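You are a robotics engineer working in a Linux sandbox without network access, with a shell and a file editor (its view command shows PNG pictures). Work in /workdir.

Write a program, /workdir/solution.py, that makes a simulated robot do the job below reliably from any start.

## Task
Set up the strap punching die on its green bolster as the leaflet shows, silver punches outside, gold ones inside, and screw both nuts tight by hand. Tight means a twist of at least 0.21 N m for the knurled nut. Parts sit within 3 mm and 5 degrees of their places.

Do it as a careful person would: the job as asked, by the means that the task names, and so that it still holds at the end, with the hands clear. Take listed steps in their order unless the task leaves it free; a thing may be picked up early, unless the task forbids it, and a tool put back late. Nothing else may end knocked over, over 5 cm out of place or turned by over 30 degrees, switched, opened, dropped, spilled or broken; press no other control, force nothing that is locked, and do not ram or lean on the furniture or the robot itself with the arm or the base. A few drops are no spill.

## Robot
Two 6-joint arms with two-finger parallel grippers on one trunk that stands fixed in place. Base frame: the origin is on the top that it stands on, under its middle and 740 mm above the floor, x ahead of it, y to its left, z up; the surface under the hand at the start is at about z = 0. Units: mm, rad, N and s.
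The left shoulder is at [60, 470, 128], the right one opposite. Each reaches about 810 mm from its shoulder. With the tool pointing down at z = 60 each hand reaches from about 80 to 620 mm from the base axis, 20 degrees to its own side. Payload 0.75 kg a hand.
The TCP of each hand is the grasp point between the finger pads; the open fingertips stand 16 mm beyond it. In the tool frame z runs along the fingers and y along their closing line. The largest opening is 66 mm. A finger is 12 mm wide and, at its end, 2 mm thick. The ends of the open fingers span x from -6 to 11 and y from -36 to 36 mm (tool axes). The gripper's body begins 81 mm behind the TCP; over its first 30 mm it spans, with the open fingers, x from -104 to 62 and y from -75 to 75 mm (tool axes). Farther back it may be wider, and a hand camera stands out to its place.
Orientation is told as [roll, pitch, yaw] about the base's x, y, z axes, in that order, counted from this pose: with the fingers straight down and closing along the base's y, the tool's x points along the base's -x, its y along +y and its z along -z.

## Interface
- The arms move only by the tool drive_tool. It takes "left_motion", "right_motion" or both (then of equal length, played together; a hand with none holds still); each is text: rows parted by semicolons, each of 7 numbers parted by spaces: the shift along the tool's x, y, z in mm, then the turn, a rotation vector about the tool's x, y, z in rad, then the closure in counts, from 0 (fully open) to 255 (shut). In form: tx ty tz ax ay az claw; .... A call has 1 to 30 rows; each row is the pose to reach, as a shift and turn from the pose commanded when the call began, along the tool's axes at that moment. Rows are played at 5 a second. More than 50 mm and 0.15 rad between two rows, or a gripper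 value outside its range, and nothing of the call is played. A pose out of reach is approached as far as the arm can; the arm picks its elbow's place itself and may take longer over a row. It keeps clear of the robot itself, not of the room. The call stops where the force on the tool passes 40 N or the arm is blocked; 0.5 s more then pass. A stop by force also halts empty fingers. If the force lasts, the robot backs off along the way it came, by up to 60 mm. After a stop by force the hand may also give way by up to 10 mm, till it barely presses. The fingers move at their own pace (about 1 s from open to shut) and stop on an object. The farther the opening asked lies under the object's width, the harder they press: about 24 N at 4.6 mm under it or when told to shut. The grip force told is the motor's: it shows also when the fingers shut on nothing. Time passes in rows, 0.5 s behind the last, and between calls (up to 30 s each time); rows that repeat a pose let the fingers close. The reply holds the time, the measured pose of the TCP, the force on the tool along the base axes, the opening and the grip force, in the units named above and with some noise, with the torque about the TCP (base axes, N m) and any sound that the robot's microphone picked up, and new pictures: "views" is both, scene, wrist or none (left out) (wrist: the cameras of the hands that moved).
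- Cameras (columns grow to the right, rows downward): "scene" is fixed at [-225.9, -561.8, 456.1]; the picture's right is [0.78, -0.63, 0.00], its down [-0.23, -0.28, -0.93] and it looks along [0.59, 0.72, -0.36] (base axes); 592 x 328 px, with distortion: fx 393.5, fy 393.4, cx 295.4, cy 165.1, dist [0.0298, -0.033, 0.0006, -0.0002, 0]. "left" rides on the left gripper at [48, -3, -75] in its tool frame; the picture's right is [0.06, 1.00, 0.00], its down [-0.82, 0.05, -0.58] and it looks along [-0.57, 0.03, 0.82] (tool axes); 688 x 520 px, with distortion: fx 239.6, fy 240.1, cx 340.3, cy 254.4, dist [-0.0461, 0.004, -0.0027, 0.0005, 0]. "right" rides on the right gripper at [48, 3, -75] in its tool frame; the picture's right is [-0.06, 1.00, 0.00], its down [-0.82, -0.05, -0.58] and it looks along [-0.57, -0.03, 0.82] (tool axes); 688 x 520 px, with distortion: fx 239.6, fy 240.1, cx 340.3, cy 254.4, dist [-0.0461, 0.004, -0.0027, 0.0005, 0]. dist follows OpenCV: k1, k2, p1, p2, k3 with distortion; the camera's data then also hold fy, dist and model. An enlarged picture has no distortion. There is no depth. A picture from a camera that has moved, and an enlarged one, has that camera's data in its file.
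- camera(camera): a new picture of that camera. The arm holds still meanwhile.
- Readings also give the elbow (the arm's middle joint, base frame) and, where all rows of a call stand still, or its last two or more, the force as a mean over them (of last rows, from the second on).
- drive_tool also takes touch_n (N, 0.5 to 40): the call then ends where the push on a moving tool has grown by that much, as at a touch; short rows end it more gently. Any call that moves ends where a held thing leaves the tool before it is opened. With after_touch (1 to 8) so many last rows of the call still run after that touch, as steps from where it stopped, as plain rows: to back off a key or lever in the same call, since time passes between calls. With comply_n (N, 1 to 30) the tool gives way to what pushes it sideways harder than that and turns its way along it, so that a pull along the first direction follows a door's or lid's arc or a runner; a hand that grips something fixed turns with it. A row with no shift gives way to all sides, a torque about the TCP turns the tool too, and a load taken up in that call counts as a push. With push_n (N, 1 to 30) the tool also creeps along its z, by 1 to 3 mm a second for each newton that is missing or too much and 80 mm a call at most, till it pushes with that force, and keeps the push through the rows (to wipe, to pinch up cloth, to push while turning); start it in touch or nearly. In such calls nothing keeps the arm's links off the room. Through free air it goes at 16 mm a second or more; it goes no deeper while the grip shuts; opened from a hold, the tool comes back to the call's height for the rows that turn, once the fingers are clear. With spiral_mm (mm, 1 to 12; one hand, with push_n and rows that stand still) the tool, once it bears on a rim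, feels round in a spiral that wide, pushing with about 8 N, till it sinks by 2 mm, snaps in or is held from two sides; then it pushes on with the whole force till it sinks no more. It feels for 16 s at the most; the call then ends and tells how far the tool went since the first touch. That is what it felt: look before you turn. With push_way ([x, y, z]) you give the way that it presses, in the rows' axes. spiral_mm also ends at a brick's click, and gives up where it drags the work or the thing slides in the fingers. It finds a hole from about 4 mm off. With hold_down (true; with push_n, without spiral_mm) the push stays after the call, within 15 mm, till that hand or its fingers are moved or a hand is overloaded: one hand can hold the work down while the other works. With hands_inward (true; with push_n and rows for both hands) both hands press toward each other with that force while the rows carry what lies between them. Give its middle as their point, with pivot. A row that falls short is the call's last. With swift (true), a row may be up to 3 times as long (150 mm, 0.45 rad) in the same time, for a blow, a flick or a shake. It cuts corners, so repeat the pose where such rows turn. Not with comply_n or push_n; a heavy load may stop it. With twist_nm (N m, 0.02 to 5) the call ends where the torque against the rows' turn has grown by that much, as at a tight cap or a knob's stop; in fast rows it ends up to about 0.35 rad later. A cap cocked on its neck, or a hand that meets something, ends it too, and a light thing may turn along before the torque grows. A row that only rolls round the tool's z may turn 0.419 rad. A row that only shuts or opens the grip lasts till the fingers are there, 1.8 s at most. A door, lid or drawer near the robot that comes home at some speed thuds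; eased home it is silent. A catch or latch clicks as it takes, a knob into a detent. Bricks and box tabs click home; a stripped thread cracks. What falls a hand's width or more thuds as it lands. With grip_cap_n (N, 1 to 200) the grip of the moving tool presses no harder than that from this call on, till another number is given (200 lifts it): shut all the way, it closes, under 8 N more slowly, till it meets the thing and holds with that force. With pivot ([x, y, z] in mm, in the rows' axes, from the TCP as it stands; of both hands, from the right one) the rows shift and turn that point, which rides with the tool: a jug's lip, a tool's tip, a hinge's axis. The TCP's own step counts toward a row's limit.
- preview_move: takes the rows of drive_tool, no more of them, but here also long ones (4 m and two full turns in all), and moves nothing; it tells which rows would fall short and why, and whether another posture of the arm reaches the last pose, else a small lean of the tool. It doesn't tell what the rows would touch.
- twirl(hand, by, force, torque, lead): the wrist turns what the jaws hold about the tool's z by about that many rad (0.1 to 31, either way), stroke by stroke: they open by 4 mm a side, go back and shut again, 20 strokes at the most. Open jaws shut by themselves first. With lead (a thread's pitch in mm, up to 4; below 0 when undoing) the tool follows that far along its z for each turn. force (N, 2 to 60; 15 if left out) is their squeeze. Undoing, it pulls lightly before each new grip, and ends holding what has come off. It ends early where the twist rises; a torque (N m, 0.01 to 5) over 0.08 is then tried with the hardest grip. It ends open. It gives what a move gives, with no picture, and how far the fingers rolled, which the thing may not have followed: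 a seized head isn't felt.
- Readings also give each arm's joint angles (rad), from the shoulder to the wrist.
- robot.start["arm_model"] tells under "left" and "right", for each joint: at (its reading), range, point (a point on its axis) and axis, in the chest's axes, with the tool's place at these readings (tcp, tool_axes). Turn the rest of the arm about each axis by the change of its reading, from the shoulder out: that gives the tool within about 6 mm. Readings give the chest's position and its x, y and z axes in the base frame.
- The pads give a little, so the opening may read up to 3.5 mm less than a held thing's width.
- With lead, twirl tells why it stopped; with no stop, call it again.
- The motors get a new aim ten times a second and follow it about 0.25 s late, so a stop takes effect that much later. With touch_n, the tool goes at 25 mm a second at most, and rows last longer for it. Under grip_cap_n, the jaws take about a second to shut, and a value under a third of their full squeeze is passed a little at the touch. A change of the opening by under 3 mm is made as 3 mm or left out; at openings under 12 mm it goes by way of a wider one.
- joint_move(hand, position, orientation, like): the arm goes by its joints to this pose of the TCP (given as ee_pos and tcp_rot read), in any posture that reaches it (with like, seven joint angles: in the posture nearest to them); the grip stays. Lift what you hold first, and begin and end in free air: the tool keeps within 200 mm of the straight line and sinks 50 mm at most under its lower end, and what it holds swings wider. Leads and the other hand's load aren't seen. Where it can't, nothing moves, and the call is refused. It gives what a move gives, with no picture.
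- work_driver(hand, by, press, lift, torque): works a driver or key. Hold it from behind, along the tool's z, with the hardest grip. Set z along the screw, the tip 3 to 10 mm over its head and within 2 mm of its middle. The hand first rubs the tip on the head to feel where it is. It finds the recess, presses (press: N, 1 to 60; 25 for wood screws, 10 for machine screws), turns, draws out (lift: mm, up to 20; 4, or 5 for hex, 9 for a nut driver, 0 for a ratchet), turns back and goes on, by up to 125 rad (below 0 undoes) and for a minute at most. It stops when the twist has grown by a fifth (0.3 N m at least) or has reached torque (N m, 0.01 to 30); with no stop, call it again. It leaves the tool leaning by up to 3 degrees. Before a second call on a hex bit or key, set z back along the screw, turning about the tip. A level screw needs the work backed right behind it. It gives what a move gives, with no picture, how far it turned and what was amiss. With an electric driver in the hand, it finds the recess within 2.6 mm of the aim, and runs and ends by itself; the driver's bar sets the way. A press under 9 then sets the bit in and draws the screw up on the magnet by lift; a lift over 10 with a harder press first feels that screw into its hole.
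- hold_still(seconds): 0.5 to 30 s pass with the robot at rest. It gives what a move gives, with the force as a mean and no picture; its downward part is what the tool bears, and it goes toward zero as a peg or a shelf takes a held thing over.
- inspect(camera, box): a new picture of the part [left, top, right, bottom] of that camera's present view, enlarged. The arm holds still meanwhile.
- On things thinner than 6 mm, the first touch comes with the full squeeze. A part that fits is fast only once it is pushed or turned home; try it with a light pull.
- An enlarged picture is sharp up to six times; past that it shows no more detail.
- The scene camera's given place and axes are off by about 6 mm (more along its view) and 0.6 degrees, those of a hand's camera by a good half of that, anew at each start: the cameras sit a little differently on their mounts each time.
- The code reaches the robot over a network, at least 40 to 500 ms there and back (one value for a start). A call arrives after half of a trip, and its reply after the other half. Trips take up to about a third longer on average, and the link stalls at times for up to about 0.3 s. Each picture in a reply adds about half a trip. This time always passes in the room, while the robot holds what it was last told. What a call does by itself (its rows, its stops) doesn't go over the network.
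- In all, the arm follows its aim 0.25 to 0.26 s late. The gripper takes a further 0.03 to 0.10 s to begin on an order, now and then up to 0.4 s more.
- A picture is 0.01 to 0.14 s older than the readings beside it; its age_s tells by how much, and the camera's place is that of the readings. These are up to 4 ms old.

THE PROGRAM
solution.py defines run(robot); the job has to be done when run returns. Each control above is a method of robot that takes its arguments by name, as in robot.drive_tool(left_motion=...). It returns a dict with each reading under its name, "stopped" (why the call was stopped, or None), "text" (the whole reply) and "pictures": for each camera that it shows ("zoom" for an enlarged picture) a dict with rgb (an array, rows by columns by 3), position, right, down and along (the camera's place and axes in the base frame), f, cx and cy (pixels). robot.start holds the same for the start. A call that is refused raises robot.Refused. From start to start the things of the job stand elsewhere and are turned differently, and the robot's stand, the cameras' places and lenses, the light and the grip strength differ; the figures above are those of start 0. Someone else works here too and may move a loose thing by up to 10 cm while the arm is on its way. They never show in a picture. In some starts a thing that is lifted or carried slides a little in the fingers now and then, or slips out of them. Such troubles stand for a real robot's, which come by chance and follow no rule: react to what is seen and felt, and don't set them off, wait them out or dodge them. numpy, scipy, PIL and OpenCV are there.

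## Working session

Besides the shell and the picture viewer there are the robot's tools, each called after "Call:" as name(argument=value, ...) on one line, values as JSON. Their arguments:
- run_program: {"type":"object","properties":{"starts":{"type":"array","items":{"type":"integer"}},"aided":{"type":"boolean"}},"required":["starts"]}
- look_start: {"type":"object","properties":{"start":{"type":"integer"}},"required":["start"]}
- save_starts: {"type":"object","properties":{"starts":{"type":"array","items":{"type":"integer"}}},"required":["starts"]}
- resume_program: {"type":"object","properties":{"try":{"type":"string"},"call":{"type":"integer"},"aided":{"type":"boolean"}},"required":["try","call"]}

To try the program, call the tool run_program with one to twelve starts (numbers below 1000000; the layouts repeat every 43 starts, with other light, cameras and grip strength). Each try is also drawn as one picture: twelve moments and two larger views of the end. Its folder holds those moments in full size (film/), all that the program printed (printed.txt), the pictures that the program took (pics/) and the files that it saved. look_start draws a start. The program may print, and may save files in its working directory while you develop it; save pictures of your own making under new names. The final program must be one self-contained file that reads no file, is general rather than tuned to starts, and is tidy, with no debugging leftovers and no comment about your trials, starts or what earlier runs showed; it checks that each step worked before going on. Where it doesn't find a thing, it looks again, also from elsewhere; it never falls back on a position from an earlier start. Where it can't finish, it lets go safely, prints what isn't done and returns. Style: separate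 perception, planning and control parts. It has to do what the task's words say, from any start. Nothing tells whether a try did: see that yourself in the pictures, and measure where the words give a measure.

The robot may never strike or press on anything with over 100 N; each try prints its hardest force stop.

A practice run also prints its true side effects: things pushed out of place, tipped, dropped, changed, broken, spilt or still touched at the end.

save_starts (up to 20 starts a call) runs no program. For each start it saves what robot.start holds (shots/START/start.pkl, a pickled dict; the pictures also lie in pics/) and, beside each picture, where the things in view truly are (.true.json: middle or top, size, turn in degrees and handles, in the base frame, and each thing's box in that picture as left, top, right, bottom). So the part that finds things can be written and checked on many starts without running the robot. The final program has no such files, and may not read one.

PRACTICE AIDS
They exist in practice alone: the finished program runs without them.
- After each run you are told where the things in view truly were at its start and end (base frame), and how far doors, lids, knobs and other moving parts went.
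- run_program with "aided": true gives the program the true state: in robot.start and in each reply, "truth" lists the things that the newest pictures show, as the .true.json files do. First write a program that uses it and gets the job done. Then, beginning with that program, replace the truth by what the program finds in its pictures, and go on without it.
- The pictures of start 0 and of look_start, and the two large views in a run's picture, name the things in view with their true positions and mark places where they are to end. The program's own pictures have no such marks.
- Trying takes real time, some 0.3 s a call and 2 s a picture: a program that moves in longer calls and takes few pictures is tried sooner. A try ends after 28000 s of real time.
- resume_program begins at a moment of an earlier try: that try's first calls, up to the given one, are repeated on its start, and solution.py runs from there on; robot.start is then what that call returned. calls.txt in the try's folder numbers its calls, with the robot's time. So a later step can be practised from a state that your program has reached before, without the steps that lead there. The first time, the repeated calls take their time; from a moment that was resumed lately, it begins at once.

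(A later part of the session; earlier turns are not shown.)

```bash
cd /workdir && cp -r src keep/src_035 && cp solution.py keep/solution_035.py && sed -n 1,620p solution.py
```

```text
"""Sets up the strap punching die with two arms, guided by the hand cameras.

Sections: geometry, models of the things, perception, planning, control, the job.
Lengths are in mm and angles in rad; a pose is a 4 x 4 matrix.
"""
import copy
import functools
import itertools
from dataclasses import dataclass, replace

import cv2
import numpy as np
from numpy.linalg import inv, norm
from scipy.optimize import least_squares, linear_sum_assignment
from scipy.spatial.transform import Rotation

# ======================================================================================
# Geometry
# ======================================================================================

EX, EY, EZ = np.eye(3)
TOOL_DOWN = np.diag([-1.0, 1.0, -1.0])
HANDS = ("left", "right")


def pose(rotation=np.eye(3), position=(0, 0, 0)):
    result = np.eye(4)
    result[:3, :3], result[:3, 3] = rotation, position
    return result


def turn(vector):
    return cv2.Rodrigues(np.asarray(vector, float))[0]


def to_pose(six):
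    """Pose from a shift and a rotation vector."""
    return pose(turn(six[3:]), six[:3])


def to_six(frame):
    return np.r_[frame[:3, 3], Rotation.from_matrix(frame[:3, :3]).as_rotvec()]


def flat(x, y, yaw=0.0, z=0.0):
    """Pose of a thing that stands level."""
    return pose(turn(EZ * yaw), (x, y, z))


def shifted(frame, shift):
    return pose(frame[:3, :3], frame[:3, 3] + shift)


def apply(frame, points):
    return np.asarray(points, float) @ frame[:3, :3].T + frame[:3, 3]


def carried(frame):
    """Turns a small shift and turn, told in a frame, into the same motion told in the frame that holds it."""
    rotation, result = frame[:3, :3], np.zeros((6, 6))
    result[:3, :3] = result[3:, 3:] = rotation
    result[:3, 3:] = np.cross(frame[:3, 3], rotation.T).T
    return result


def unit(vectors):
    return vectors / (norm(vectors, axis=-1, keepdims=True) + 1e-12)


def wrap(angle, period=2 * np.pi):
    return (angle + period / 2) % period - period / 2


def yaw_of(frame):
    return np.arctan2(frame[1, 0], frame[0, 0])


def tilt_of(frame):
    return np.arccos(np.clip(frame[2, 2], -1, 1))


def tool_rotation(heading, lean=0.0):
    """Fingers down, the camera looking along the heading, the fingertips leaned that way."""
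    return turn(EZ * heading) @ turn(-EY * lean) @ TOOL_DOWN


class Kinematics:
    """One arm in its own angles: waist, upper arm's rise, elbow, forearm roll, wrist pitch, wrist roll."""

    FLANGE = np.array([[0.0, 0, 1], [0, 1, 0], [-1, 0, 0]])
    AXES = (EZ, -EY, EY, EX, EY, EX)

    def __init__(self, model, chest):
        points = np.array(model["point"])
        self.shoulder = points[1] + chest
        self.upper = norm(points[3] - points[1])
        self.fore = norm(points[5] - points[3])
        self.hand = norm(np.array(model["tcp"]) - points[5])
        self.links = (0, self.upper, self.fore, 0, 0, self.hand)
        self.roll_limit = model["range"][6][1]
        self.pitch_limit = model["range"][5][1]

    def chain(self, angles):
        """The tool's pose, and each joint's place and axis."""
        rotation, point, points, axes = np.eye(3), self.shoulder, [], []
        for axis, angle, link in zip(self.AXES, angles, self.links):
            points.append(point)
            axes.append(rotation @ axis)
            rotation = rotation @ turn(axis * angle)
            point = point + link * rotation[:, 0]
        return pose(rotation @ self.FLANGE, point), np.array(points), np.array(axes)

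    def forward(self, angles):
        return self.chain(angles)[0]

    def jacobian(self, angles, point):
        """Shift of a point that rides with the tool, and the tool's turn, for each joint."""
        _, points, axes = self.chain(angles)
        return np.vstack([np.cross(axes, point - points).T, axes.T])

    def limited(self, angles):
        """The posture with the wrist's joints kept off their ends."""
        ends = np.array([np.inf, np.inf, np.inf, np.inf, self.pitch_limit, self.roll_limit]) - 0.025
        return np.clip(angles, -ends, ends)

    def wrist(self, tool):
        return tool[:3, 3] - self.hand * tool[:3, 2] - self.shoulder

    def inverse(self, tool):
        wrist = self.wrist(tool)
        reach = min(norm(wrist), self.upper + self.fore - 0.01)
        waist = np.arctan2(wrist[1], wrist[0])
        at_shoulder, at_wrist = (np.arccos(np.clip((a * a + reach * reach - b * b) / (2 * a * reach), -1, 1))
                                 for a, b in ((self.upper, self.fore), (self.fore, self.upper)))
        rise = np.arctan2(wrist[2], norm(wrist[:2])) + at_shoulder
        elbow = at_shoulder + at_wrist
        rest = (turn(EZ * waist) @ turn(EY * (elbow - rise))).T @ tool[:3, :3] @ self.FLANGE.T
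        return np.array([waist, rise, elbow, np.arctan2(rest[1, 0], -rest[2, 0]),
                         np.arccos(np.clip(rest[0, 0], -1, 1)), np.arctan2(rest[0, 1], rest[0, 2])])


# ======================================================================================
# Models of the things
# ======================================================================================


@dataclass(frozen=True)
class Prism:
    """An upright solid with a rounded rectangle for its plan; it may have a chamfer or fillet and a tapered point."""
    half_x: float
    half_y: float
    radius: float
    bottom: float
    top: float
    x: float = 0.0
    y: float = 0.0
    chamfer: float = 0.0
    fillet: float = 0.0
    taper: float = 0.0
    point: float = 0.0

    def inset(self, z):
        return (np.clip(z - self.top + self.chamfer + self.fillet, 0, self.chamfer + self.fillet)
                + np.interp(z, (self.bottom, self.bottom + self.point), (self.taper, 0)))

    def plan_distance(self, points):
        dx = np.abs(points[..., 0] - self.x) - (self.half_x - self.radius)
        dy = np.abs(points[..., 1] - self.y) - (self.half_y - self.radius)
        return np.hypot(np.maximum(dx, 0), np.maximum(dy, 0)) + np.minimum(np.maximum(dx, dy), 0) - self.radius

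    def contains(self, points, margin=0.0):
        z = points[..., 2]
        within_plan = self.plan_distance(points) + self.inset(z) < margin
        return within_plan & (z > self.bottom - margin) & (z < self.top + margin)

    def outline(self, z):
        """Points round the plan at height z, with their outward normals; corners are left out."""
        if self.radius == self.half_x == self.half_y:
            count = int(np.clip(4 * self.radius, 24, 36))
            angles = (np.arange(count) + 0.5) * 2 * np.pi / count
            normals = np.c_[np.cos(angles), np.sin(angles), 0 * angles]
            return normals * (self.radius - self.inset(z)) + (self.x, self.y, z), normals
        points, normals = [], []
        for normal, along, depth, length in ((EX, EY, self.half_x, self.half_y), (EY, EX, self.half_y, self.half_x)):
            span = length - self.radius - 2
            steps = np.linspace(-span, span, int(np.clip(span / 1.8, 5, 36)))
            for side in (1, -1):
                points.append(side * depth * normal + steps[:, None] * along)
                normals.append(np.tile(side * normal, (len(steps), 1)))
        return np.vstack(points) + (self.x, self.y, z), np.vstack(normals)


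def box(width, length, bottom, top, x=0.0, y=0.0, corner=0.0):
    return Prism(width / 2, length / 2, corner, bottom, top, x, y)


def rod(diameter, bottom, top, x=0.0, y=0.0, **bevels):
    return Prism(diameter / 2, diameter / 2, diameter / 2, bottom, top, x, y, **bevels)


@dataclass(frozen=True)
class Kind:
    """What a thing looks like. Its frame lies in the middle of its underside, y along its length."""
    name: str
    colour: str
    solids: tuple
    holes: tuple = ()
    labels: tuple = ()

    @property
    def body(self):
        return self.solids[0]

    @property
    def is_round(self):
        return self.body.half_x == self.body.half_y

    @property
    def middle(self):
        return EZ * (self.body.bottom + self.body.top) / 2

    @property
    def has_shank(self):
        return self.body.bottom > 10


BOLSTER_TOP, POCKET_FLOOR, PILLAR_Y, PILLAR_TOP, STUD_TOP = 22.0, 18.0, 88.0, 98.0, 114.5
PEG_HOLES = ((42.0, 40.0), (42.0, -40.0))
INNER_Y, OUTER_Y, PLATE_HEIGHT = 16.0, 48.0, 38.0
STAND_TOP = 44.0
STAND_HOLES = tuple(itertools.product((-25.0, 25.0), (-44.0, 0.0, 44.0)))
SIDES = (1, -1)

BOLSTER = Kind(
    "bolster", "green",
    (box(110, 250, 0, BOLSTER_TOP, x=5, corner=8),
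     *(rod(12, BOLSTER_TOP, PILLAR_TOP, y=side * PILLAR_Y) for side in SIDES),
     *(rod(8, PILLAR_TOP, STUD_TOP, y=side * PILLAR_Y) for side in SIDES)),
    (box(41.2, 131.2, POCKET_FLOOR, BOLSTER_TOP), *(rod(8.6, 8, BOLSTER_TOP, x, y) for x, y in PEG_HOLES)),
    (box(16.3, 110.3, BOLSTER_TOP, BOLSTER_TOP, x=-37),))
STAND = Kind("punch stand", "wood", (box(84, 132, 0, STAND_TOP),),
             tuple(rod(9, 5, STAND_TOP, x, y) for x, y in STAND_HOLES))
PAD = Kind("cutting pad", "white", (box(40, 130, 0, 12),))
PLATE = Kind(
    "guide plate", "blue", (box(40, 208, 0, 12),),
    (*(rod(8.8, 0, 12, y=side * y) for side in SIDES for y in (INNER_Y, OUTER_Y)),
     *(rod(12.8, 0, 12, y=side * PILLAR_Y) for side in SIDES)))
BAR = Kind("striker bar", "black", (box(30, 208, 0, 10),),
           tuple(rod(12.8, 0, 10, y=side * PILLAR_Y) for side in SIDES))
BUSH = Kind("spacer bush", "gold", (rod(24, 0, 16),), (rod(12.8, 0, 16),))
SPRING = Kind("die spring", "red", (rod(25, 0, 40),), (rod(13.6, 0, 40),))
NUT = Kind("knurled nut", "light", (rod(29.6, 3.5, 15), rod(19, 0, 3.5)), (rod(8.6, 0, 15),))
PEG = Kind("gauge peg", "gold", (rod(16, 14, 30, fillet=1.7), rod(8, 0, 14, taper=0.5, point=0.5)))
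GOLD_PUNCH = Kind("gold punch", "gold", (rod(14, 39, 57, chamfer=1), rod(8, 6.5, 39), rod(3, 0, 6.5)))
SILVER_PUNCH = Kind("silver punch", "steel", (rod(14, 39, 57, chamfer=1), rod(8, 0, 39, taper=1.5, point=6)))
PUNCHES = (GOLD_PUNCH, SILVER_PUNCH)
EMPTY_HOLE = Kind("empty hole", "black", (), (rod(9, 5, STAND_TOP),))


def depth_in_stand(kind):
    """The height of a peg's or punch's lower end when it hangs in the stand by its head."""
    return STAND_TOP - kind.body.bottom


@dataclass(eq=False)
class Thing:
    kind: Kind
    pose: np.ndarray

    @property
    def position(self):
        return self.pose[:3, 3]

    @property
    def middle(self):
        return apply(self.pose, self.kind.middle)


def face_points(x_range, y_range, z, spacing):
    xs, ys = (np.linspace(*span, int(abs(span[1] - span[0]) / spacing) + 2) for span in (x_range, y_range))
    return np.stack(np.meshgrid(xs, ys, [z]), -1).reshape(-1, 3)


@functools.lru_cache(maxsize=None)
def surface_points(prism, spacing):
    """Points on a prism's two ends and its flank."""
    plan = face_points((prism.x - prism.half_x, prism.x + prism.half_x),
                       (prism.y - prism.half_y, prism.y + prism.half_y), 0, spacing)
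    ends = plan[prism.plan_distance(plan) < 0.3]
    heights = np.linspace(prism.bottom, prism.top, int((prism.top - prism.bottom) / spacing) + 2)
    return np.vstack([ends + EZ * prism.bottom, ends + EZ * prism.top, *(prism.outline(z)[0] for z in heights)])


def thing_points(thing, spacing):
    return apply(thing.pose, np.vstack([surface_points(solid, spacing) for solid in thing.kind.solids]))


def is_upright(frame):
    return tilt_of(frame) < 0.6


def is_on_side(frame):
    return abs(frame[2, 2]) < 0.6


def tipped(kind, angle):
    """The pose of a part that lies tipped by an angle, over the spot under its middle."""
    thing = Thing(kind, pose(turn(EX * angle)))
    return shifted(thing.pose, -np.r_[thing.middle[:2], thing_points(thing, 4.0)[:, 2].min()])


def side_poses(kind, step):
    """A round part on its side, pointing every way; a punch's head outweighs its shank too little to lift it."""
    side = tipped(kind, 0.09 * (kind in PUNCHES) - np.pi / 2)
    return [flat(0, 0, yaw) @ side for yaw in np.arange(0, np.pi * (1 + (len(kind.solids) > 1)) - 0.01, step)]


def resting_poses(kind):
    """The ways a part may lie on a level top after a fall; a long one may have its ends on other things."""
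    if not kind.is_round:
        return [pose(turn(EX * (one - other) / 2 / kind.body.half_y), EZ * (one + other) / 2)
                for one, other in itertools.product((0, 12, 24), repeat=2)]
    return [np.eye(4)] + [tipped(kind, np.pi)] * (len(kind.solids) > 1) + side_poses(kind, np.pi / 8)


# ======================================================================================
# Perception: pictures, and fitting a model's edges to them
# ======================================================================================


class View:
    """A picture of a hand's camera with the readings that go with it."""

    def __init__(self, picture, hand, angles, read_tool, opening):
        self.hand, self.angles, self.opening = hand, angles, opening
        self.rgb = picture["rgb"]
        self.focal = np.array([picture["f"], picture.get("fy", picture["f"])])
        self.centre = np.array([picture["cx"], picture["cy"]])
        self.distortion = np.array(picture.get("dist", np.zeros(5)), float)
        u, _, vt = np.linalg.svd(np.c_[picture["right"], picture["down"], picture["along"]])
        self.told_mount = inv(read_tool) @ pose(u @ vt, picture["position"])
        self.tool, self.mount = read_tool, self.told_mount
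        self.tint = np.ones(3)

    def colours(self):
        return Colours(self, self.tint)

    @property
    def camera(self):
        return self.tool @ self.mount

    def pixels(self, points):
        """Where points given in the camera's frame show."""
        x, y = (points[..., i] / np.maximum(points[..., 2], 1e-3) for i in (0, 1))
        k1, k2, p1, p2, _ = self.distortion
        r2 = np.minimum(x * x + y * y, 5)
        radial = 1 + k1 * r2 + k2 * r2 * r2
        return np.stack([x * radial + 2 * p1 * x * y + p2 * (r2 + 2 * x * x),
                         y * radial + p1 * (r2 + 2 * y * y) + 2 * p2 * x * y], -1) * self.focal + self.centre

    def project(self, points):
        return self.pixels(apply(inv(self.camera), points))

    def box_round(self, point, share=1 / 3):
        """A part of the picture that has a point in its middle."""
        size = np.array(self.rgb.shape[1::-1])
        corner = np.clip(self.project(point) - size * share / 2, 0, size * (1 - share))
        return np.r_[corner, corner + size * share]

    def covers(self, pixels, margin=3):
        return np.all((pixels >= margin) & (pixels < np.array(self.rgb.shape[1::-1]) - 1 - margin), -1)

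    def shows(self, points):
        """Which points of the room are in the picture and not behind a finger."""
        local = apply(inv(self.camera), points)
        return (local[..., 2] > 10) & self.covers(self.pixels(local)) & ~self.behind_fingers(local)

    def behind_fingers(self, local, margin=1.2):
        """Sight lines are cut with the plane of the fingertips and held against the fingers' outline there."""
        eye = self.mount[:3, 3]
        points = apply(self.mount, local)

        def on_plane(p):
            return eye + (p - eye) * (FINGER_NEAR[2] - eye[2]) / np.maximum(p[..., 2:] - eye[2], 1e-3)

        hits, hidden = on_plane(points), np.zeros(local.shape[:-1], bool)
        for side in SIDES:
            corners = on_plane(finger_outline(side, self.opening))
            inside = np.ones_like(hidden)
            for start, end in zip(corners, corners[1:]):
                inside &= (hits - start) @ np.cross(EZ, unit(end - start)) * side < margin
            hidden |= inside
        return hidden


def sample(image, pixels, smooth=cv2.INTER_LINEAR):
    grid = np.clip(pixels, -9, 9999).reshape(-1, pixels.shape[-2], 2).astype(np.float32)
    values = cv2.remap(image, grid[..., 0], grid[..., 1], smooth, borderMode=cv2.BORDER_REPLICATE)
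    return values.reshape(pixels.shape[:-1] + image.shape[2:])


FINGER_NEAR, FINGER_FAR = np.array([8.98, 0, 16.08]), np.array([-1.45, 0, 16.4])
PADS = np.array([3.0, 0, 9])


def finger_outline(side, opening):
    """A finger's outline as its camera sees it: up its back, across its end, down its far edge."""
    near, far = FINGER_NEAR + EY * side * opening / 2, FINGER_FAR + EY * side * opening / 2
    return np.array([near + 40 * np.array([0.18, side * 0.494, -1]), near,
                     far, far + 50 * np.array([-0.367, side * 0.102, -1])])


@dataclass
class Edges:
    """Points on a model's edges. Polarity is 1 where it gets lighter along the normal, -1 darker, 0 unknown."""
    points: np.ndarray
    tangents: np.ndarray
    normals: np.ndarray
    polarity: np.ndarray

    @staticmethod
    def join(pieces):
        return Edges(*(np.concatenate([np.broadcast_to(piece[i], (len(piece[0]),) + shape) for piece in pieces])
                       for i, shape in enumerate(((3,), (3,), (3,), ()))))

    def only(self, keep):
        return Edges(self.points[keep], self.tangents[keep], self.normals[keep], self.polarity[keep])


def finger_edges(opening):
    pieces = []
    for side in SIDES:
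        corners = finger_outline(side, opening)
        for start, end, count, normal in zip(corners, corners[1:], (22, 12, 26), (EX, -side * EY, -side * EY)):
            pieces.append((np.linspace(start, end, count + 4)[2:-2], unit(end - start), normal, 1))
    return Edges.join(pieces)


def kind_edges(kind, eye):
    """The rims, holes and flanks of a thing that face an eye given in the thing's frame."""
    pieces = []

    def rim(prism, z, polarity, facing_only=False):
        points, normals = prism.outline(z)
        keep = np.sum(unit(eye - points) * normals, 1) > 0.12 if facing_only else slice(None)
        pieces.append((points[keep], np.cross(EZ, normals[keep]), normals[keep], polarity))

    for solid in kind.solids:
        others = [other for other in kind.solids if other is not solid]
        if solid.fillet:
            points, normals = solid.outline(solid.top - solid.fillet)
            sight = unit(eye - points)
            slope = np.clip(np.arctan2(-np.sum(sight * normals, 1), sight[:, 2]), 0.3, np.pi / 2)[:, None]
            points = points + solid.fillet * (normals * (np.cos(slope) - 1) + EZ * np.sin(slope))
            pieces.append((points, np.cross(EZ, normals), normals, 0))
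        elif not any(other.contains(np.array([solid.x, solid.y, solid.top + 1])) for other in others):
            rim(solid, solid.top, 0, eye[2] < solid.top)
            if solid.chamfer:
                rim(solid, solid.top - solid.chamfer, 0, True)
        if kind.name not in (BOLSTER.name, STAND.name):
            if not any(other.contains(np.array([solid.x, solid.y, solid.bottom - 1])) and other.radius > solid.radius
                       for other in others):
                rim(solid, solid.bottom, 0, eye[2] > solid.bottom)
        toward = eye[:2] - (solid.x, solid.y)
        if solid.radius == solid.half_x and norm(toward) > 2.5 * solid.radius:
            heights = np.linspace(solid.bottom + solid.point + 2, solid.top - 2,
                                  int(np.clip((solid.top - solid.bottom) / 2, 6, 16)))
            for side in SIDES:
                angle = np.arctan2(toward[1], toward[0]) + side * np.arccos(solid.radius / norm(toward))
                normal = np.array([np.cos(angle), np.sin(angle), 0])
                pieces.append((normal * solid.radius + (solid.x, solid.y, 0) + heights[:, None] * EZ, EZ, normal, 0))
    for hole in kind.holes:
        rim(hole, hole.top, 1)
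    for label in kind.labels:
        rim(label, label.top, -1)
    return Edges.join(pieces)


def in_sight(points, eye, things):
    """Which points no solid of the things hides from the eye."""
    steps = np.r_[1.0, np.arange(2.5, 135, 2.0)]
    rays = points[:, None] + unit(eye - points)[:, None] * steps[:, None]
    clear = np.ones(len(points), bool)
    for thing in things:
        local = apply(inv(thing.pose), rays)
        for solid in thing.kind.solids:
            clear &= ~solid.contains(local, -0.15).any(1)
    return clear


@dataclass
class Fit:
    """A fitted pose, what the picture tells of its six numbers, how many of its edge points show, and how plainly."""
    pose: np.ndarray
    information: np.ndarray
    found: int
    sought: int
    clarity: float = 0.0

    @property
    def support(self):
        return self.found / max(self.sought, 12)

    @property
    def merit(self):
        return self.found - 0.6 * (self.sought - self.found)


class EdgeScan:
    """The picture's contrast along the normals of a model's edges."""

    STEP = 0.5

    def __init__(self, view, in_camera, edges, reach):
        self.pixels = view.pixels(apply(in_camera, edges.points))

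        def moved(change):
            return (view.pixels(apply(in_camera, edges.points + 0.01 * change)) - self.pixels) / 0.01

        along = unit(moved(edges.tangents))
        self.across = np.c_[along[:, 1], -along[:, 0]]
        self.across *= np.where(np.sum(moved(edges.normals) * self.across, 1) < 0, -1, 1)[:, None]
        by_shift = np.stack([np.sum(moved(axis) * self.across, 1) for axis in np.eye(3)], 1)
        self.jacobian = np.c_[by_shift, np.cross(edges.points, by_shift)]
        offsets = np.arange(-np.ceil(reach) - 1.5, np.ceil(reach) + 1.51, self.STEP)
        line = self.pixels[:, None] + self.across[:, None] * offsets[:, None]
        image = view.rgb.astype(np.float32)
        profile = sum(sample(image, line + along[:, None] * k, cv2.INTER_CUBIC) for k in (-1, 0, 1)) / 3
        slope = (profile[:, 4:] - profile[:, :-4] + profile[:, 3:-1] - profile[:, 1:-3]) / 3
        grey = slope.mean(-1)
        self.offsets = offsets[2:-2]
        self.contrast = np.sqrt(grey ** 2 + 3 * np.sum((slope - grey[..., None]) ** 2, -1))
        self.contrast[grey * edges.polarity[:, None] < 0] = 0

    def peaks(self, reach):
        """For each point the offset of the likeliest edge, and its contrast, which is 0 where there is none."""
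        left, middle, right = self.contrast[:, :-2], self.contrast[:, 1:-1], self.contrast[:, 2:]
        is_peak = (middle >= left) & (middle >= right) & (middle > 2.5)
        best = np.argmax(np.sqrt(middle) * is_peak * np.exp(-0.5 * (self.offsets[1:-1] / reach) ** 2), 1)
        a, b, c, found = (values[np.arange(len(best)), best] for values in (left, middle, right, is_peak))
        return self.offsets[best + 1] + self.STEP / 2 * (a - c) / np.minimum(a - 2 * b + c, -1e-6), b * found

    def likeliest(self, spread):
        """The mix of the spread's columns that puts most edge points on contrast, by narrowing random draws."""
        gains = self.jacobian @ spread
        ridge = self.contrast / (self.contrast + 8)
        ridge = (ridge - 0.7 * cv2.blur(ridge, (13, 1))).astype(np.float32)
        draws = np.random.default_rng(0)
        pool = draws.normal(size=(3000, spread.shape[1])) * 1.3
        width = np.percentile(norm(gains, axis=1), 80)
        for share in (0.3, 0.2, 0.12, 0.07, 0.04):
            evidence = cv2.GaussianBlur(ridge, (0, 1), max(0.6 * share * width / self.STEP, 0.8))
            columns = np.clip(np.rint((pool @ gains.T - self.offsets[0]) / self.STEP), 0, len(self.offsets) - 1)
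            score = evidence[np.arange(len(gains)), columns.astype(int)].mean(1) - 0.002 * np.sum(pool ** 2, 1)
            best = pool[np.argsort(-score)[:30]]
            pool = np.vstack([best, np.repeat(best, 40, 0) + draws.normal(size=(1200, best.shape[1])) * share])
        return best[0]


def fit_edges(view, edges_at, guess, spread):
    """Moves a model from a guessed pose in the room, within a spread (6 x n, its own frame), onto the picture.

    edges_at(pose) gives the edges that show at a pose.
    """
    to_camera, mix, current = inv(view.camera), np.zeros(spread.shape[1]), guess
    fit = Fit(guess, np.zeros((6, 6)), 0, 0)
    edges = edges_at(current)
    if len(edges.points) < 8:
        return fit
    gains = norm(EdgeScan(view, to_camera @ current, edges, 1).jacobian @ spread, axis=1)
    if np.percentile(gains, 80) > 0.7:
        mix = EdgeScan(view, to_camera @ current, edges, min(3 * gains.max(), 70) + 3).likeliest(spread)
    for step, reach in enumerate((3.0, 2.5, 2.0, 1.5, 1.5)):
        current = guess @ to_pose(spread @ mix)
        edges = edges_at(current) if step in (0, 2) else edges
        if len(edges.points) < 8:
            return fit
        scan = EdgeScan(view, to_camera @ current, edges, reach)
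        offsets, contrast = scan.peaks(reach)
        weights = (contrast > 0) / (1 + (offsets / (0.3 * reach)) ** 2) / 0.6 ** 2
        gains = scan.jacobian @ spread
        mix = mix + np.linalg.solve(gains.T * weights @ gains + np.eye(len(mix)), gains.T @ (weights * offsets) - mix)
    hits = contrast[(contrast > 0) & (np.abs(offsets) < 0.8)]
    return Fit(guess @ to_pose(spread @ mix), scan.jacobian.T * weights @ scan.jacobian, len(hits), len(offsets),
               np.sum(hits / (hits + 8)) / (len(offsets) + 15))


def fit_thing(view, thing, spread, others=()):
    """Fits a thing to a picture; the other things only hide parts of it."""
    eye = view.camera[:3, 3]
    near = [other for other in others if other is not thing and norm(other.position - thing.position) < 260]

    def edges_at(frame):
        edges = kind_edges(thing.kind, apply(inv(frame), eye))
        edges = edges.only(view.shows(apply(frame, edges.points)))
        return edges.only(in_sight(apply(frame, edges.points), eye, [Thing(thing.kind, frame), *near]))

    return fit_edges(view, edges_at, thing.pose, spread)


def spread_of(x=0.0, y=0.0, z=0.0, roll=0.0, pitch=0.0, yaw=0.0):
    sizes = np.array([x, y, z, roll, pitch, yaw])
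    return np.diag(sizes)[:, sizes > 0]


def level_spread(thing, shift, turn_by=0.0, rise=0.0, tilt=0.0):
    """The spread of a thing that may have slid and turned on the top that it lies on."""
    turn_by *= is_on_side(thing.pose) or not thing.kind.is_round
    level = flat(*thing.middle[:2], yaw_of(thing.pose), thing.middle[2])
    return carried(inv(thing.pose) @ level) @ spread_of(shift, shift, rise, tilt, 0, turn_by)


def sighting_error(view, kind, hold):
    """How far off a held part shows, in the tool's frame: a nut seems 2 mm lower along the line of sight."""
    sight = apply(hold, EZ * kind.body.top) - view.mount[:3, 3]
    return 2 * sight / -(sight @ hold[:3, 2]) if kind is NUT and is_upright(view.tool @ hold) else np.zeros(3)


def swung(hold, swing):
```

```bash
cd /workdir && sed -n 621,1130p solution.py
```

```text
    """A hold turned about the middle of the pads."""
    return pose(turn(swing), PADS) @ pose(position=-PADS) @ hold


def fit_in_hand(view, kind, hold, others=()):
    """Fits a held thing near its last hold, else where a slide or a swing between the pads would have put it."""
    def fit_from(guess):
        spread = carried(inv(guess) @ pose(position=PADS)) @ spread_of(1.3, 0.5, 1.3, 0.012, 0.03, 0.01)
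        return fit_thing(view, Thing(kind, view.tool @ guess), spread, others)

    best = fit_from(hold)
    if best.support < 0.7:
        down = -view.tool[2, :3]
        wider = max((fit_from(shifted(swung(hold, EY * swing), slide * down))
                     for swing in (0, 0.08, -0.08, 0.18, -0.18, 0.3, -0.3, 0.44, -0.44) for slide in (-3, 0.5, 4, 8)),
                    key=lambda fit: fit.merit)
        if wider.merit > best.merit + 0.28 * best.sought:
            best = fit_from(inv(view.tool) @ wider.pose)
    return best


def fit_over_seat(view, kind, frame, height, others):
    """Fits a part in its seat, else up to some height over it."""
    def fit_at(z):
        return fit_thing(view, Thing(kind, shifted(frame, EZ * z)), spread_of(1, 1, 2, 0.03, 0.03, 0.01), others)

    best = fit_at(0)
    if best.support < 0.75:
        higher = max((fit_at(z) for z in np.arange(3.5, height + 4, 3.5)), key=lambda fit: fit.merit)
        if higher.merit > best.merit + 0.2 * best.sought:
            best = higher
    return best


# ======================================================================================
# Perception: colours, and finding things on the table
# ======================================================================================

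TABLE_X, TABLE_Y = (-20.0, 600.0), (-620.0, 620.0)


def table_grid(x_range, y_range, z, cell):
    xs, ys = np.arange(*x_range, cell), np.arange(*y_range, cell)
    return np.stack(np.meshgrid(xs, ys, [z], indexing="ij"), -1)[:, :, 0]


def table_tint(views):
    """The table's colour as one camera renders it, scaled to a mean of 1."""
    grid = table_grid((60, 480), (-560, 560), 0, 8)
    colours = np.vstack([sample(view.rgb, view.project(grid))[view.shows(grid)] for view in views]) + 1.0
    tints = colours / colours.mean(1, keepdims=True)
    tint = np.median(tints, 0)
    for width in (0.1, 0.05):
        tint = np.median(tints[norm(tints - tint, axis=1) < width], 0)
    return tint


def ramp(values, low, high):
    return np.clip((values - low) / (high - low), 0, 1)


class Colours:
    """For each colour name, how much each pixel of a view has it, from 0 to 1."""

    def __init__(self, view, tint):
        image = self.balanced(cv2.GaussianBlur(view.rgb.astype(np.float32), (0, 0), 0.7), tint.astype(np.float32))
        hue, _, value = cv2.split(cv2.cvtColor(image, cv2.COLOR_RGB2HSV))
        vivid = (value - image.min(-1)) / (value + 12)
        light = np.log(image.mean(-1) + 4)
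        glare = ramp(view.rgb.max(-1).astype(np.float32), 240, 250) * ramp(vivid, 0.4, 0.3)
        plain = np.maximum(ramp(vivid, 0.2, 0.12), glare)
        lighter = light - self.table_light(view, light, vivid < 0.08)
        table = ramp(vivid, 0.16, 0.1) * ramp(lighter, -0.6, -0.4) * ramp(lighter, 0.25, 0.15)
        sparkle = cv2.GaussianBlur(np.abs(light - cv2.GaussianBlur(light, (0, 0), 3)), (0, 0), 2)

        def hues(low, high):
            return ramp(np.abs(wrap(hue - (low + high) / 2, 360)), (high - low) / 2 + 3, (high - low) / 2 - 3)

        maps = {
            "green": hues(130, 185) * ramp(vivid, 0.1, 0.18),
            "blue": hues(195, 245) * ramp(vivid, 0.2, 0.35),
            "red": hues(-20, 14) * ramp(vivid, 0.25, 0.4),
            "wood": hues(17, 40) * ramp(vivid, 0.2, 0.3),
            "gold": np.maximum(hues(33, 66) * ramp(vivid, 0.25, 0.4), 0.6 * glare * (1 - table)),
            "white": plain * ramp(lighter, 0.08, 0.22),
            "black": ramp(vivid, 0.3, 0.2) * ramp(lighter, -0.2, -0.45),
            "light": ramp(lighter, -1.4, 0.3),
            "steel": plain * ramp(sparkle, 0.025, 0.1),
            "plain": plain,
            "glare": glare,
            "table": table,
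        }
        self.maps = {name: np.rint(255 * shares).astype(np.uint8) for name, shares in maps.items()}

    def share(self, colour, pixels):
        return sample(self.maps[colour], pixels) / 255

    @staticmethod
    def balanced(image, tint):
        """The picture without its cast; an overexposed channel counts as no darker than the others."""
        plain = image / tint
        return plain + ramp(image, 240, 250) * (plain.max(-1, keepdims=True) - plain)

    @staticmethod
    def table_light(view, light, grey):
        """The bare table's brightness across the picture, bridged over whatever lies on it."""
        small, grey = light[::6, ::6], grey[::6, ::6]
        grid = table_grid((0, 500), (-620, 620), 0, 5)
        columns, rows = np.rint(view.project(grid)[view.shows(grid)] / 6).astype(int).T
        on_table = np.zeros(small.shape, np.uint8)
        on_table[np.minimum(rows, len(small) - 1), np.minimum(columns, small.shape[1] - 1)] = 1
        usable = (cv2.morphologyEx(on_table, cv2.MORPH_CLOSE, np.ones((5, 5))) > 0) & grey & (small > 4)
        level = np.full_like(small, np.median(small[usable]) if usable.any() else 5)
        for width, blur in ((0.25, 16), (0.18, 10), (0.14, 8)):
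            weights = (usable & (np.abs(small - level) < width)).astype(np.float32)
            level = ((cv2.GaussianBlur(small * weights, (0, 0), blur) + 1e-3 * level)
                     / (cv2.GaussianBlur(weights, (0, 0), blur) + 1e-3))
        return cv2.resize(level, light.shape[::-1])


def colour_plan(views, colour, grid):
    """A colour's share at level points, over all views, the steep and near ones counting most; and which are seen."""
    total, weights = np.zeros(grid.shape[:2]), np.zeros(grid.shape[:2])
    for view in views:
        sight = view.camera[:3, 3] - grid
        weight = view.shows(grid) * (sight[..., 2] / norm(sight, axis=-1)) ** 6 / np.sum(sight ** 2, -1)
        total += weight * view.colours.share(colour, view.project(grid))
        weights += weight
    return (total / (weights + 1e-15)).astype(np.float32), (weights > 0).astype(np.float32)


def plan_matches(views, kind, count, x_range=TABLE_X, y_range=TABLE_Y, base=0.0, is_free=None):
    """Level poses at which a patch of the kind's colour and plan shows, the best first, with their scores."""
    body = kind.body
    cell = 1.5 if kind is NUT else 2.0 if kind.is_round else 3.0
    size = np.ceil((np.hypot(body.half_x + abs(body.x), body.half_y) + 20) / cell) * cell
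    height = body.top if kind in (NUT, BOLSTER) else (body.bottom + body.top) / 2
    grid = table_grid(np.add(x_range, (-size, size)), np.add(y_range, (-size, size)), base + height, cell)
    colour, seen = colour_plan(views, kind.colour, grid)
    patch = table_grid((-size, size + cell / 2), (-size, size + cell / 2), 0, cell)

    def share(values, mask):
        mask = mask.astype(np.float32) / mask.sum()
        part = cv2.filter2D(seen, -1, mask)
        return cv2.filter2D(values, -1, mask) / np.maximum(part, 1e-3), part

    scores, yaws = [], [0.0] if kind.is_round else np.radians(np.arange(-90, 90, 4))
    for yaw in yaws:
        local = apply(flat(0, 0, -yaw), patch)
        distance = body.plan_distance(local)
        holes = np.zeros(distance.shape, bool)
        for hole in kind.holes:
            holes |= (hole.plan_distance(local) < -1) & (hole.bottom == 0)
        gap = 3 + 0.2 * (body.top - body.bottom)
        inside, visible = share(colour, (distance < -1) & ~holes)
        score = inside - share(colour, holes if kind is NUT else (distance > gap) & (distance < gap + 8))[0]
        if kind is NUT:
            score = 1.5 * score * share(colour_plan(views, "plain", grid)[0], distance < -1)[0] ** 2
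        scores.append(score * ramp(visible, 0.3, 0.9))
    best, which, matches = np.max(scores, 0), np.argmax(scores, 0), []
    if is_free:
        best *= is_free(grid)
    border = int(size / cell)
    best[:border], best[-border:], best[:, :border], best[:, -border:] = 0, 0, 0, 0
    for _ in range(count):
        index = np.unravel_index(np.argmax(best), best.shape)
        if best[index] < 0.2:
            break
        frame = flat(*grid[index][:2], yaws[which[index]], base)
        matches.append((float(best[index]), frame))
        best[body.plan_distance(apply(inv(frame), grid)) < body.half_x] = 0
    return matches


def best_views(views, thing, count):
    """The views that show most of a thing, the nearest first."""
    points = apply(thing.pose, thing.kind.body.outline(thing.kind.body.top)[0])
    worth = [view.shows(points).mean() ** 3 * view.focal[0] / norm(view.camera[:3, 3] - points.mean(0)) ** 2
             for view in views]
    return [views[i] for i in np.argsort(worth)[::-1][:count] if worth[i] > 0.25 * max(worth) > 0]


def find_things(views, kind, count, known, is_free):
    """Upright things of a kind that show on the table by colour, plan and edges, the surest first.

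    A nut has no colour of its own, so more places are tried for it and its edges alone decide.
    """
    found = []
    for score, frame in plan_matches(views, kind, count + (14 if kind is NUT else 5), is_free=is_free):
        thing = Thing(kind, frame)
        if any(overlap(thing, other) for other in known):
            continue
        fits = [fit_thing(view, thing, level_spread(thing, 2.5, 0.035), known) for view in best_views(views, thing, 3)]
        if fits:
            thing.pose = max(fits, key=lambda fit: fit.found).pose
            support, clarity = np.mean([(fit.support, fit.clarity) for fit in fits], 0)
            found.append((1.5 * clarity if kind is NUT else np.sqrt(min(score, 0.8) / 0.8) * support, thing))
    found.sort(key=lambda pair: -pair[0])
    return [thing for score, thing in found[:count] if score > 0.53]


def axis_points(thing):
    return apply(thing.pose, np.linspace(0, EZ * thing.kind.body.top, 12))


def overlap(thing, other):
    """Whether another's body holds a thing's middle, or any of the axis of a pin or of a thing on its side."""
    is_pin = thing.kind.has_shank
    local = apply(inv(other.pose), axis_points(thing)[1:-1] if is_pin or is_on_side(thing.pose) else thing.middle)
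    in_hole = is_pin & np.any([hole.contains(local, 0.5) for hole in other.kind.holes], 0)
    return bool(np.any(other.kind.body.contains(local, 2 if is_on_side(thing.pose) else 0.5) & ~in_hole))


def body_colour(views, thing, colour):
    """How much of a colour a thing's body shows, glare left aside."""
    total = weight = 0.0
    for view in views:
        points = apply(thing.pose, surface_points(thing.kind.body, 2.0)[None] * (0.6, 0.6, 1))
        pixels = view.project(points)
        usable = view.shows(points) * (1 - 0.99 * view.colours.share("glare", pixels))
        total += np.sum(usable * view.colours.share(colour, pixels))
        weight += usable.sum()
    return total / (weight + 1e-6)


def colour_match(views, thing):
    """From 0 to 1; bare steel mirrors what is round it and only has to be not gold."""
    if thing.kind in (SILVER_PUNCH, NUT):
        return ramp(body_colour(views, thing, "gold"), 0.6, 0.2)
    return ramp(body_colour(views, thing, "plain" if thing.kind is PAD else thing.kind.colour), 0.2, 0.6)


def least_clarity(kind):
    """How plainly a part's edges have to show for it to count as being there."""
    return {PAD: 0.42, PLATE: 0.5, GOLD_PUNCH: 0.22, SILVER_PUNCH: 0.22}.get(kind, 0.3)


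def sure_clarity(kind):
    """How plainly a part that is sought has to show for the search to end."""
    return 0.6 if kind in (PAD, PLATE) else 0.42


def stand_contents(views, stand, kinds):
    """Deals the wanted pegs and punches to the stand's holes by the colour and shape of the heads that show."""
    def support(near, thing):
        fits = [fit_thing(view, thing, level_spread(stand, 1.5), [stand]) for view in near]
        return sum(fit.support for fit in fits) / max(len(fits), 1)

    things, scores = [], []
    for x, y in STAND_HOLES:
        options = {kind: Thing(kind, stand.pose @ flat(x, y, 0, depth_in_stand(kind))) for kind in (PEG, *PUNCHES)}
        near = best_views(views, options[GOLD_PUNCH], 4)
        shapes = {kind: support(near, thing) for kind, thing in options.items()}
        empty = support(near, Thing(EMPTY_HOLE, stand.pose @ flat(x, y)))
        if max(shapes.values()) > max(empty - 0.15, 0.4):
            things.append([options[kind] for kind in kinds])
            scores.append([shapes[kind] + colour_match(near, options[kind]) for kind in kinds])
    dealt = linear_sum_assignment(np.reshape(scores, (len(things), len(kinds))), maximize=True)
    return [things[hole][column] for hole, column in zip(*dealt)]


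def take_inventory(views, wanted, known, is_free):
    """Finds the stand with what hangs in it, and the wanted parts that stand upright on the table."""
    found = [Thing(STAND, block.pose) for block in find_things(views, replace(STAND, holes=()), 1, known, is_free)]
    if found:
        found += stand_contents(views, found[0], [kind for kind in wanted if kind.has_shank])
    for kind in (PLATE, PAD, BAR, SPRING, BUSH, NUT):
        if kind in wanted:
            found += find_things(views, kind, wanted.count(kind), known + found, is_free)
    return found


def stray_places(views, kind, known, is_free):
    """Spots on the table or on top of other things where a patch of a part's size and colour shows."""
    if not kind.is_round:
        return [frame for _, frame in plan_matches(views, kind, 4, is_free=is_free)]
    height = tipped(kind, np.pi / 2)[2, 3]
    on_side = Kind(kind.name, "steel" if kind is NUT else kind.colour,
                   (rod(2 * kind.body.radius, height - 5, height + 5),))
    tops = [thing for thing in known if not thing.kind.is_round]

    def over(thing, points):
        return thing.kind.body.plan_distance(apply(inv(thing.pose), points)) < 0

    def on_table(points):
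        return is_free(points) & ~np.any([over(top, points) for top in tops], 0)

    matches = []
    for shape in (kind, on_side):
        matches += plan_matches(views, shape, 8, is_free=on_table)
        for top in tops:
            corners = thing_points(top, 10.0)
            x_range, y_range, _ = zip(corners.min(0), corners.max(0))
            matches += plan_matches(views, shape, 6 if top.kind is STAND else 2, x_range, y_range,
                                    top.position[2] + top.kind.body.top, functools.partial(over, top))
    places = []
    for _, frame in sorted(matches, key=lambda match: -match[0]):
        if all(norm(frame[:3, 3] - place[:3, 3]) > 6 for place in places):
            places.append(frame)
    return places


def clarity_in(views, thing, others):
    """How plainly a thing's edges show in the views that should show it best."""
    fits = [fit_thing(view, thing, level_spread(thing, 1.2, 0.03, 1), others) for view in best_views(views, thing, 3)]
    return sum(fit.clarity for fit in fits) / max(len(fits), 1)


def best_guess(views, kind, guesses, others):
    """The part in the guessed pose that fits the views best, and how plainly it shows."""
    def fitted(guess):
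        thing = Thing(kind, guess)
        spread = level_spread(thing, 3, 0.15) if kind.is_round else level_spread(thing, 4, 0.04, 4, 0.04)
        return [fit_thing(view, thing, spread, others) for view in best_views(views, thing, 1)]

    fits = sorted((fit for guess in guesses for fit in fitted(guess)), key=lambda fit: -fit.clarity)
    parts = [Thing(kind, fit.pose) for fit in fits]
    parts = [part for part in parts if not any(overlap(part, other) for other in others)][:3 + len(fits) // 10]
    return max(((clarity_in(views, part, others) * (0.4 + 0.6 * colour_match(views, part)), part) for part in parts),
               key=lambda pair: pair[0], default=(0.0, None))


def stray_leads(views, first_views, kind, known, is_free):
    """Places where a part may have come to lie, each as the poses that it may have; what is new there comes first."""
    finds = []
    for place in stray_places(views, kind, known, is_free):
        guesses = [place @ resting for resting in resting_poses(kind)]
        clarity, part = best_guess(views, kind, guesses, known)
        if clarity > 0.18:
            finds.append((clarity - 0.8 * clarity_in(first_views, part, known), part, guesses))
    leads = {}
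    for _, part, guesses in sorted(finds, key=lambda find: -find[0]):
        first = next((other for other in leads if norm(other.middle - part.middle) < 30), part)
        leads.setdefault(first, []).extend([part.pose, *guesses])
    return list(leads.values())


def distinct(finds):
    """Of (clarity, part) pairs, the plainest first, those whose parts are not just a plainer one found again."""
    kept = []
    for clarity, part in sorted(finds, key=lambda find: -find[0]):
        axis = axis_points(part)
        if not any(solid.contains(apply(inv(other.pose), axis), 1).any()
                   for _, other in kept for solid in other.kind.solids):
            kept.append((clarity, part))
    return kept


def poses_like(part):
    """A part's pose, and the other ways that it might rest in the same place."""
    place = flat(*part.middle[:2], yaw_of(part.pose), thing_points(part, 4.0)[:, 2].min())
    return [part.pose] + [place @ resting for resting in resting_poses(part.kind)]


# ======================================================================================
# Perception: where the hands and their cameras truly are
# ======================================================================================


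class Calibration:
    """Each arm's joint offsets and camera mount, and the bolster's place, from pictures of bolster and fingers."""

    EXPECTED = np.array([0.02, 0.012, 0.012, 0.05, 0.03, 0.04, 4, 3, 4, 0.006, 0.006, 0.006])
    UNMODELLED = np.array([0.4, 0.4, 0.4, 0.0015, 0.0015, 0.0015])
    CAMERA = pose(position=(48, 0, -75))

    def __init__(self, kinematics):
        self.kinematics = kinematics
        self.values = np.zeros(3 + 2 * 12)
        self.finger_fits, self.bolster_fits = {}, {}

    @property
    def bolster(self):
        return flat(*self.values[:3])

    def arm_values(self, hand, values=None):
        start = 3 + 12 * HANDS.index(hand)
        return (self.values if values is None else values)[start:start + 12]

    def offsets(self, hand):
        return self.arm_values(hand)[:6]

    def mount_error(self, hand, values=None):
        return self.CAMERA @ to_pose(self.arm_values(hand, values)[6:]) @ inv(self.CAMERA)

    def poses(self, view, values=None):
        tool = self.kinematics[view.hand].forward(view.angles + self.arm_values(view.hand, values)[:6])
        return tool, self.mount_error(view.hand, values) @ view.told_mount

    def correct(self, view):
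        view.tool, view.mount = self.poses(view)
        return view

    def add_fingers(self, views):
        """The open fingers stand out best in the lighter values of several pictures."""
        view = copy.copy(views[0])
        view.rgb = np.percentile([each.rgb for each in views], 70, axis=0)
        view.tool, view.mount = np.eye(4), view.told_mount
        edges = finger_edges(view.opening)
        fit = fit_edges(view, lambda _: edges, np.eye(4), spread_of(4, 4, 6, 0.003, 0.003, 0.003))
        fit = fit_edges(view, lambda _: edges, fit.pose, spread_of(1, 1, 2, 0.01, 0.01, 0.01))
        if fit.support > 0.7:
            self.finger_fits[view.hand] = (fit.pose, self.weights(fit, np.array([0.3, 0.2, 0.3] + [0.002] * 3)))
            self.arm_values(view.hand)[6:] = to_six(inv(self.CAMERA) @ inv(fit.pose) @ self.CAMERA)
        return fit

    def add_bolster(self, view, fit):
        self.bolster_fits[view] = (inv(view.camera) @ fit.pose, self.weights(fit, self.UNMODELLED))

    @staticmethod
    def weights(fit, noise):
        return inv(np.linalg.cholesky(inv(fit.information + 1e-6 * np.eye(6)) + np.diag(noise ** 2)))

    def misfits(self, values):
        bolster = flat(*values[:3])
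        result = [weights @ to_six(self.mount_error(hand, values) @ seen)
                  for hand, (seen, weights) in self.finger_fits.items()]
        for view, (seen, weights) in self.bolster_fits.items():
            tool, mount = self.poses(view, values)
            result.append(weights @ to_six(inv(tool @ mount @ seen) @ bolster))
        return np.concatenate(result + [values[3:] / np.tile(self.EXPECTED, 2)])

    def solve(self):
        if not self.values[:3].any():
            view, (seen, _) = next(iter(self.bolster_fits.items()))
            first = view.camera @ seen
            self.values[:3] = *first[:2, 3], yaw_of(first)
        scale = np.r_[5, 5, 0.02, self.EXPECTED, self.EXPECTED]
        for loss in ("soft_l1", "cauchy"):
            self.values = least_squares(self.misfits, self.values, loss=loss, f_scale=2.0, x_scale=scale,
                                        max_nfev=25).x


def calibrate_on_bolster(calibration, views):
    """Fits the bolster in every view that shows enough of it, first by its colour, then from the solution."""
    for view in views:
        if view in calibration.bolster_fits:
            continue
        calibration.correct(view)
        matches = plan_matches([view], BOLSTER, 1, (150, 470), (-350, 350))
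        if matches and matches[0][0] > 0.5:
            thing = Thing(BOLSTER, matches[0][1])
            thing.pose = fit_thing(view, thing, spread_of(4, 4, 8, 0.04, 0.04, 0.025)).pose
            fit = fit_thing(view, thing, spread_of(1.5, 1.5, 3, 0.02, 0.02, 0.01))
            if fit.support > 0.75 and fit.found > 150:
                calibration.add_bolster(view, fit)
    if not calibration.bolster_fits:
        return False
    calibration.solve()
    for size in (2.0, 1.0):
        for view in views:
            fit = fit_thing(calibration.correct(view), Thing(BOLSTER, calibration.bolster),
                            size * spread_of(1.5, 1.5, 1.5, 0.006, 0.006, 0.006))
            calibration.bolster_fits.pop(view, None)
            if fit.support > 0.7 and fit.found > 100:
                calibration.add_bolster(view, fit)
        calibration.solve()
    for view in views:
        calibration.correct(view)
    return bool(calibration.bolster_fits)


# ======================================================================================
# Planning
# ======================================================================================

MAX_REACH, HALF_WIDTH, MAST_BERTH = 598.0, 610.0, 48.0
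FULL_OPENING = 66.0
HOVER = 9.0
LEANS = np.radians([0, 12, -12, 24, -24, 36, -36, 46, -46])
TURNING_LEANS = np.radians([36, 45, 54, 90, 126, 135, 144])
SPINS = np.radians(np.arange(-180, 180, 15))


@functools.lru_cache(maxsize=None)
def gripper_points(opening):
    """Points on the gripper's hull in the tool's frame."""
    levels, thickness = (-70, -44, -20, 4, 16), (30, 30, 19, 8, 2)
    back, front = (-29, -29, -17, -6, -1.5), (29, 29, 17, 12, 9)
    points = []
    for z in (16, 12, 8, 4, -1, -7, -13, -20, -28, -36, -44, -56):
        x_range = np.interp(z, levels, back), np.interp(z, levels, front)
        for side in SIDES:
            y_range = side * opening / 2, side * (opening / 2 + np.interp(z, levels, thickness))
            points.append(face_points(x_range, y_range, z, 5 if z > -20 else 8))
    for x_range, y_range, z in (((-32, 24), (-75, 75), -70), ((38, 64), (-14, 14), -70), ((20, 64), (-25, 25), -88),
                                ((-115, -30), (-26, 26), -96), ((-45, 45), (-45, 45), -130),
                                ((-45, 45), (-45, 45), -200)):
        points.append(face_points(x_range, y_range, z, 8))
    return np.vstack(points)


def easy_reach(kind):
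    """How far an arm stretches with a part before the friction in its loaded joints may pass for a contact."""
    return {BAR: 572.0, PLATE: 586.0}.get(kind, MAX_REACH)


def mast_gap(tool):
    """How far the open gripper is from the robot's mast, which stands at the origin."""
    return norm(apply(tool, gripper_points(FULL_OPENING))[:, :2], axis=1).min()


class HeightMap:
    """How high things stand over the table, also widened by several margins."""

    CELL, ORIGIN, SHAPE = 2.0, np.array([-160.0, -700.0]), (470, 700)
    MARGINS = (0, 2, 5, 10, 18)

    def __init__(self, background, things):
        self.heights = background.copy()
```

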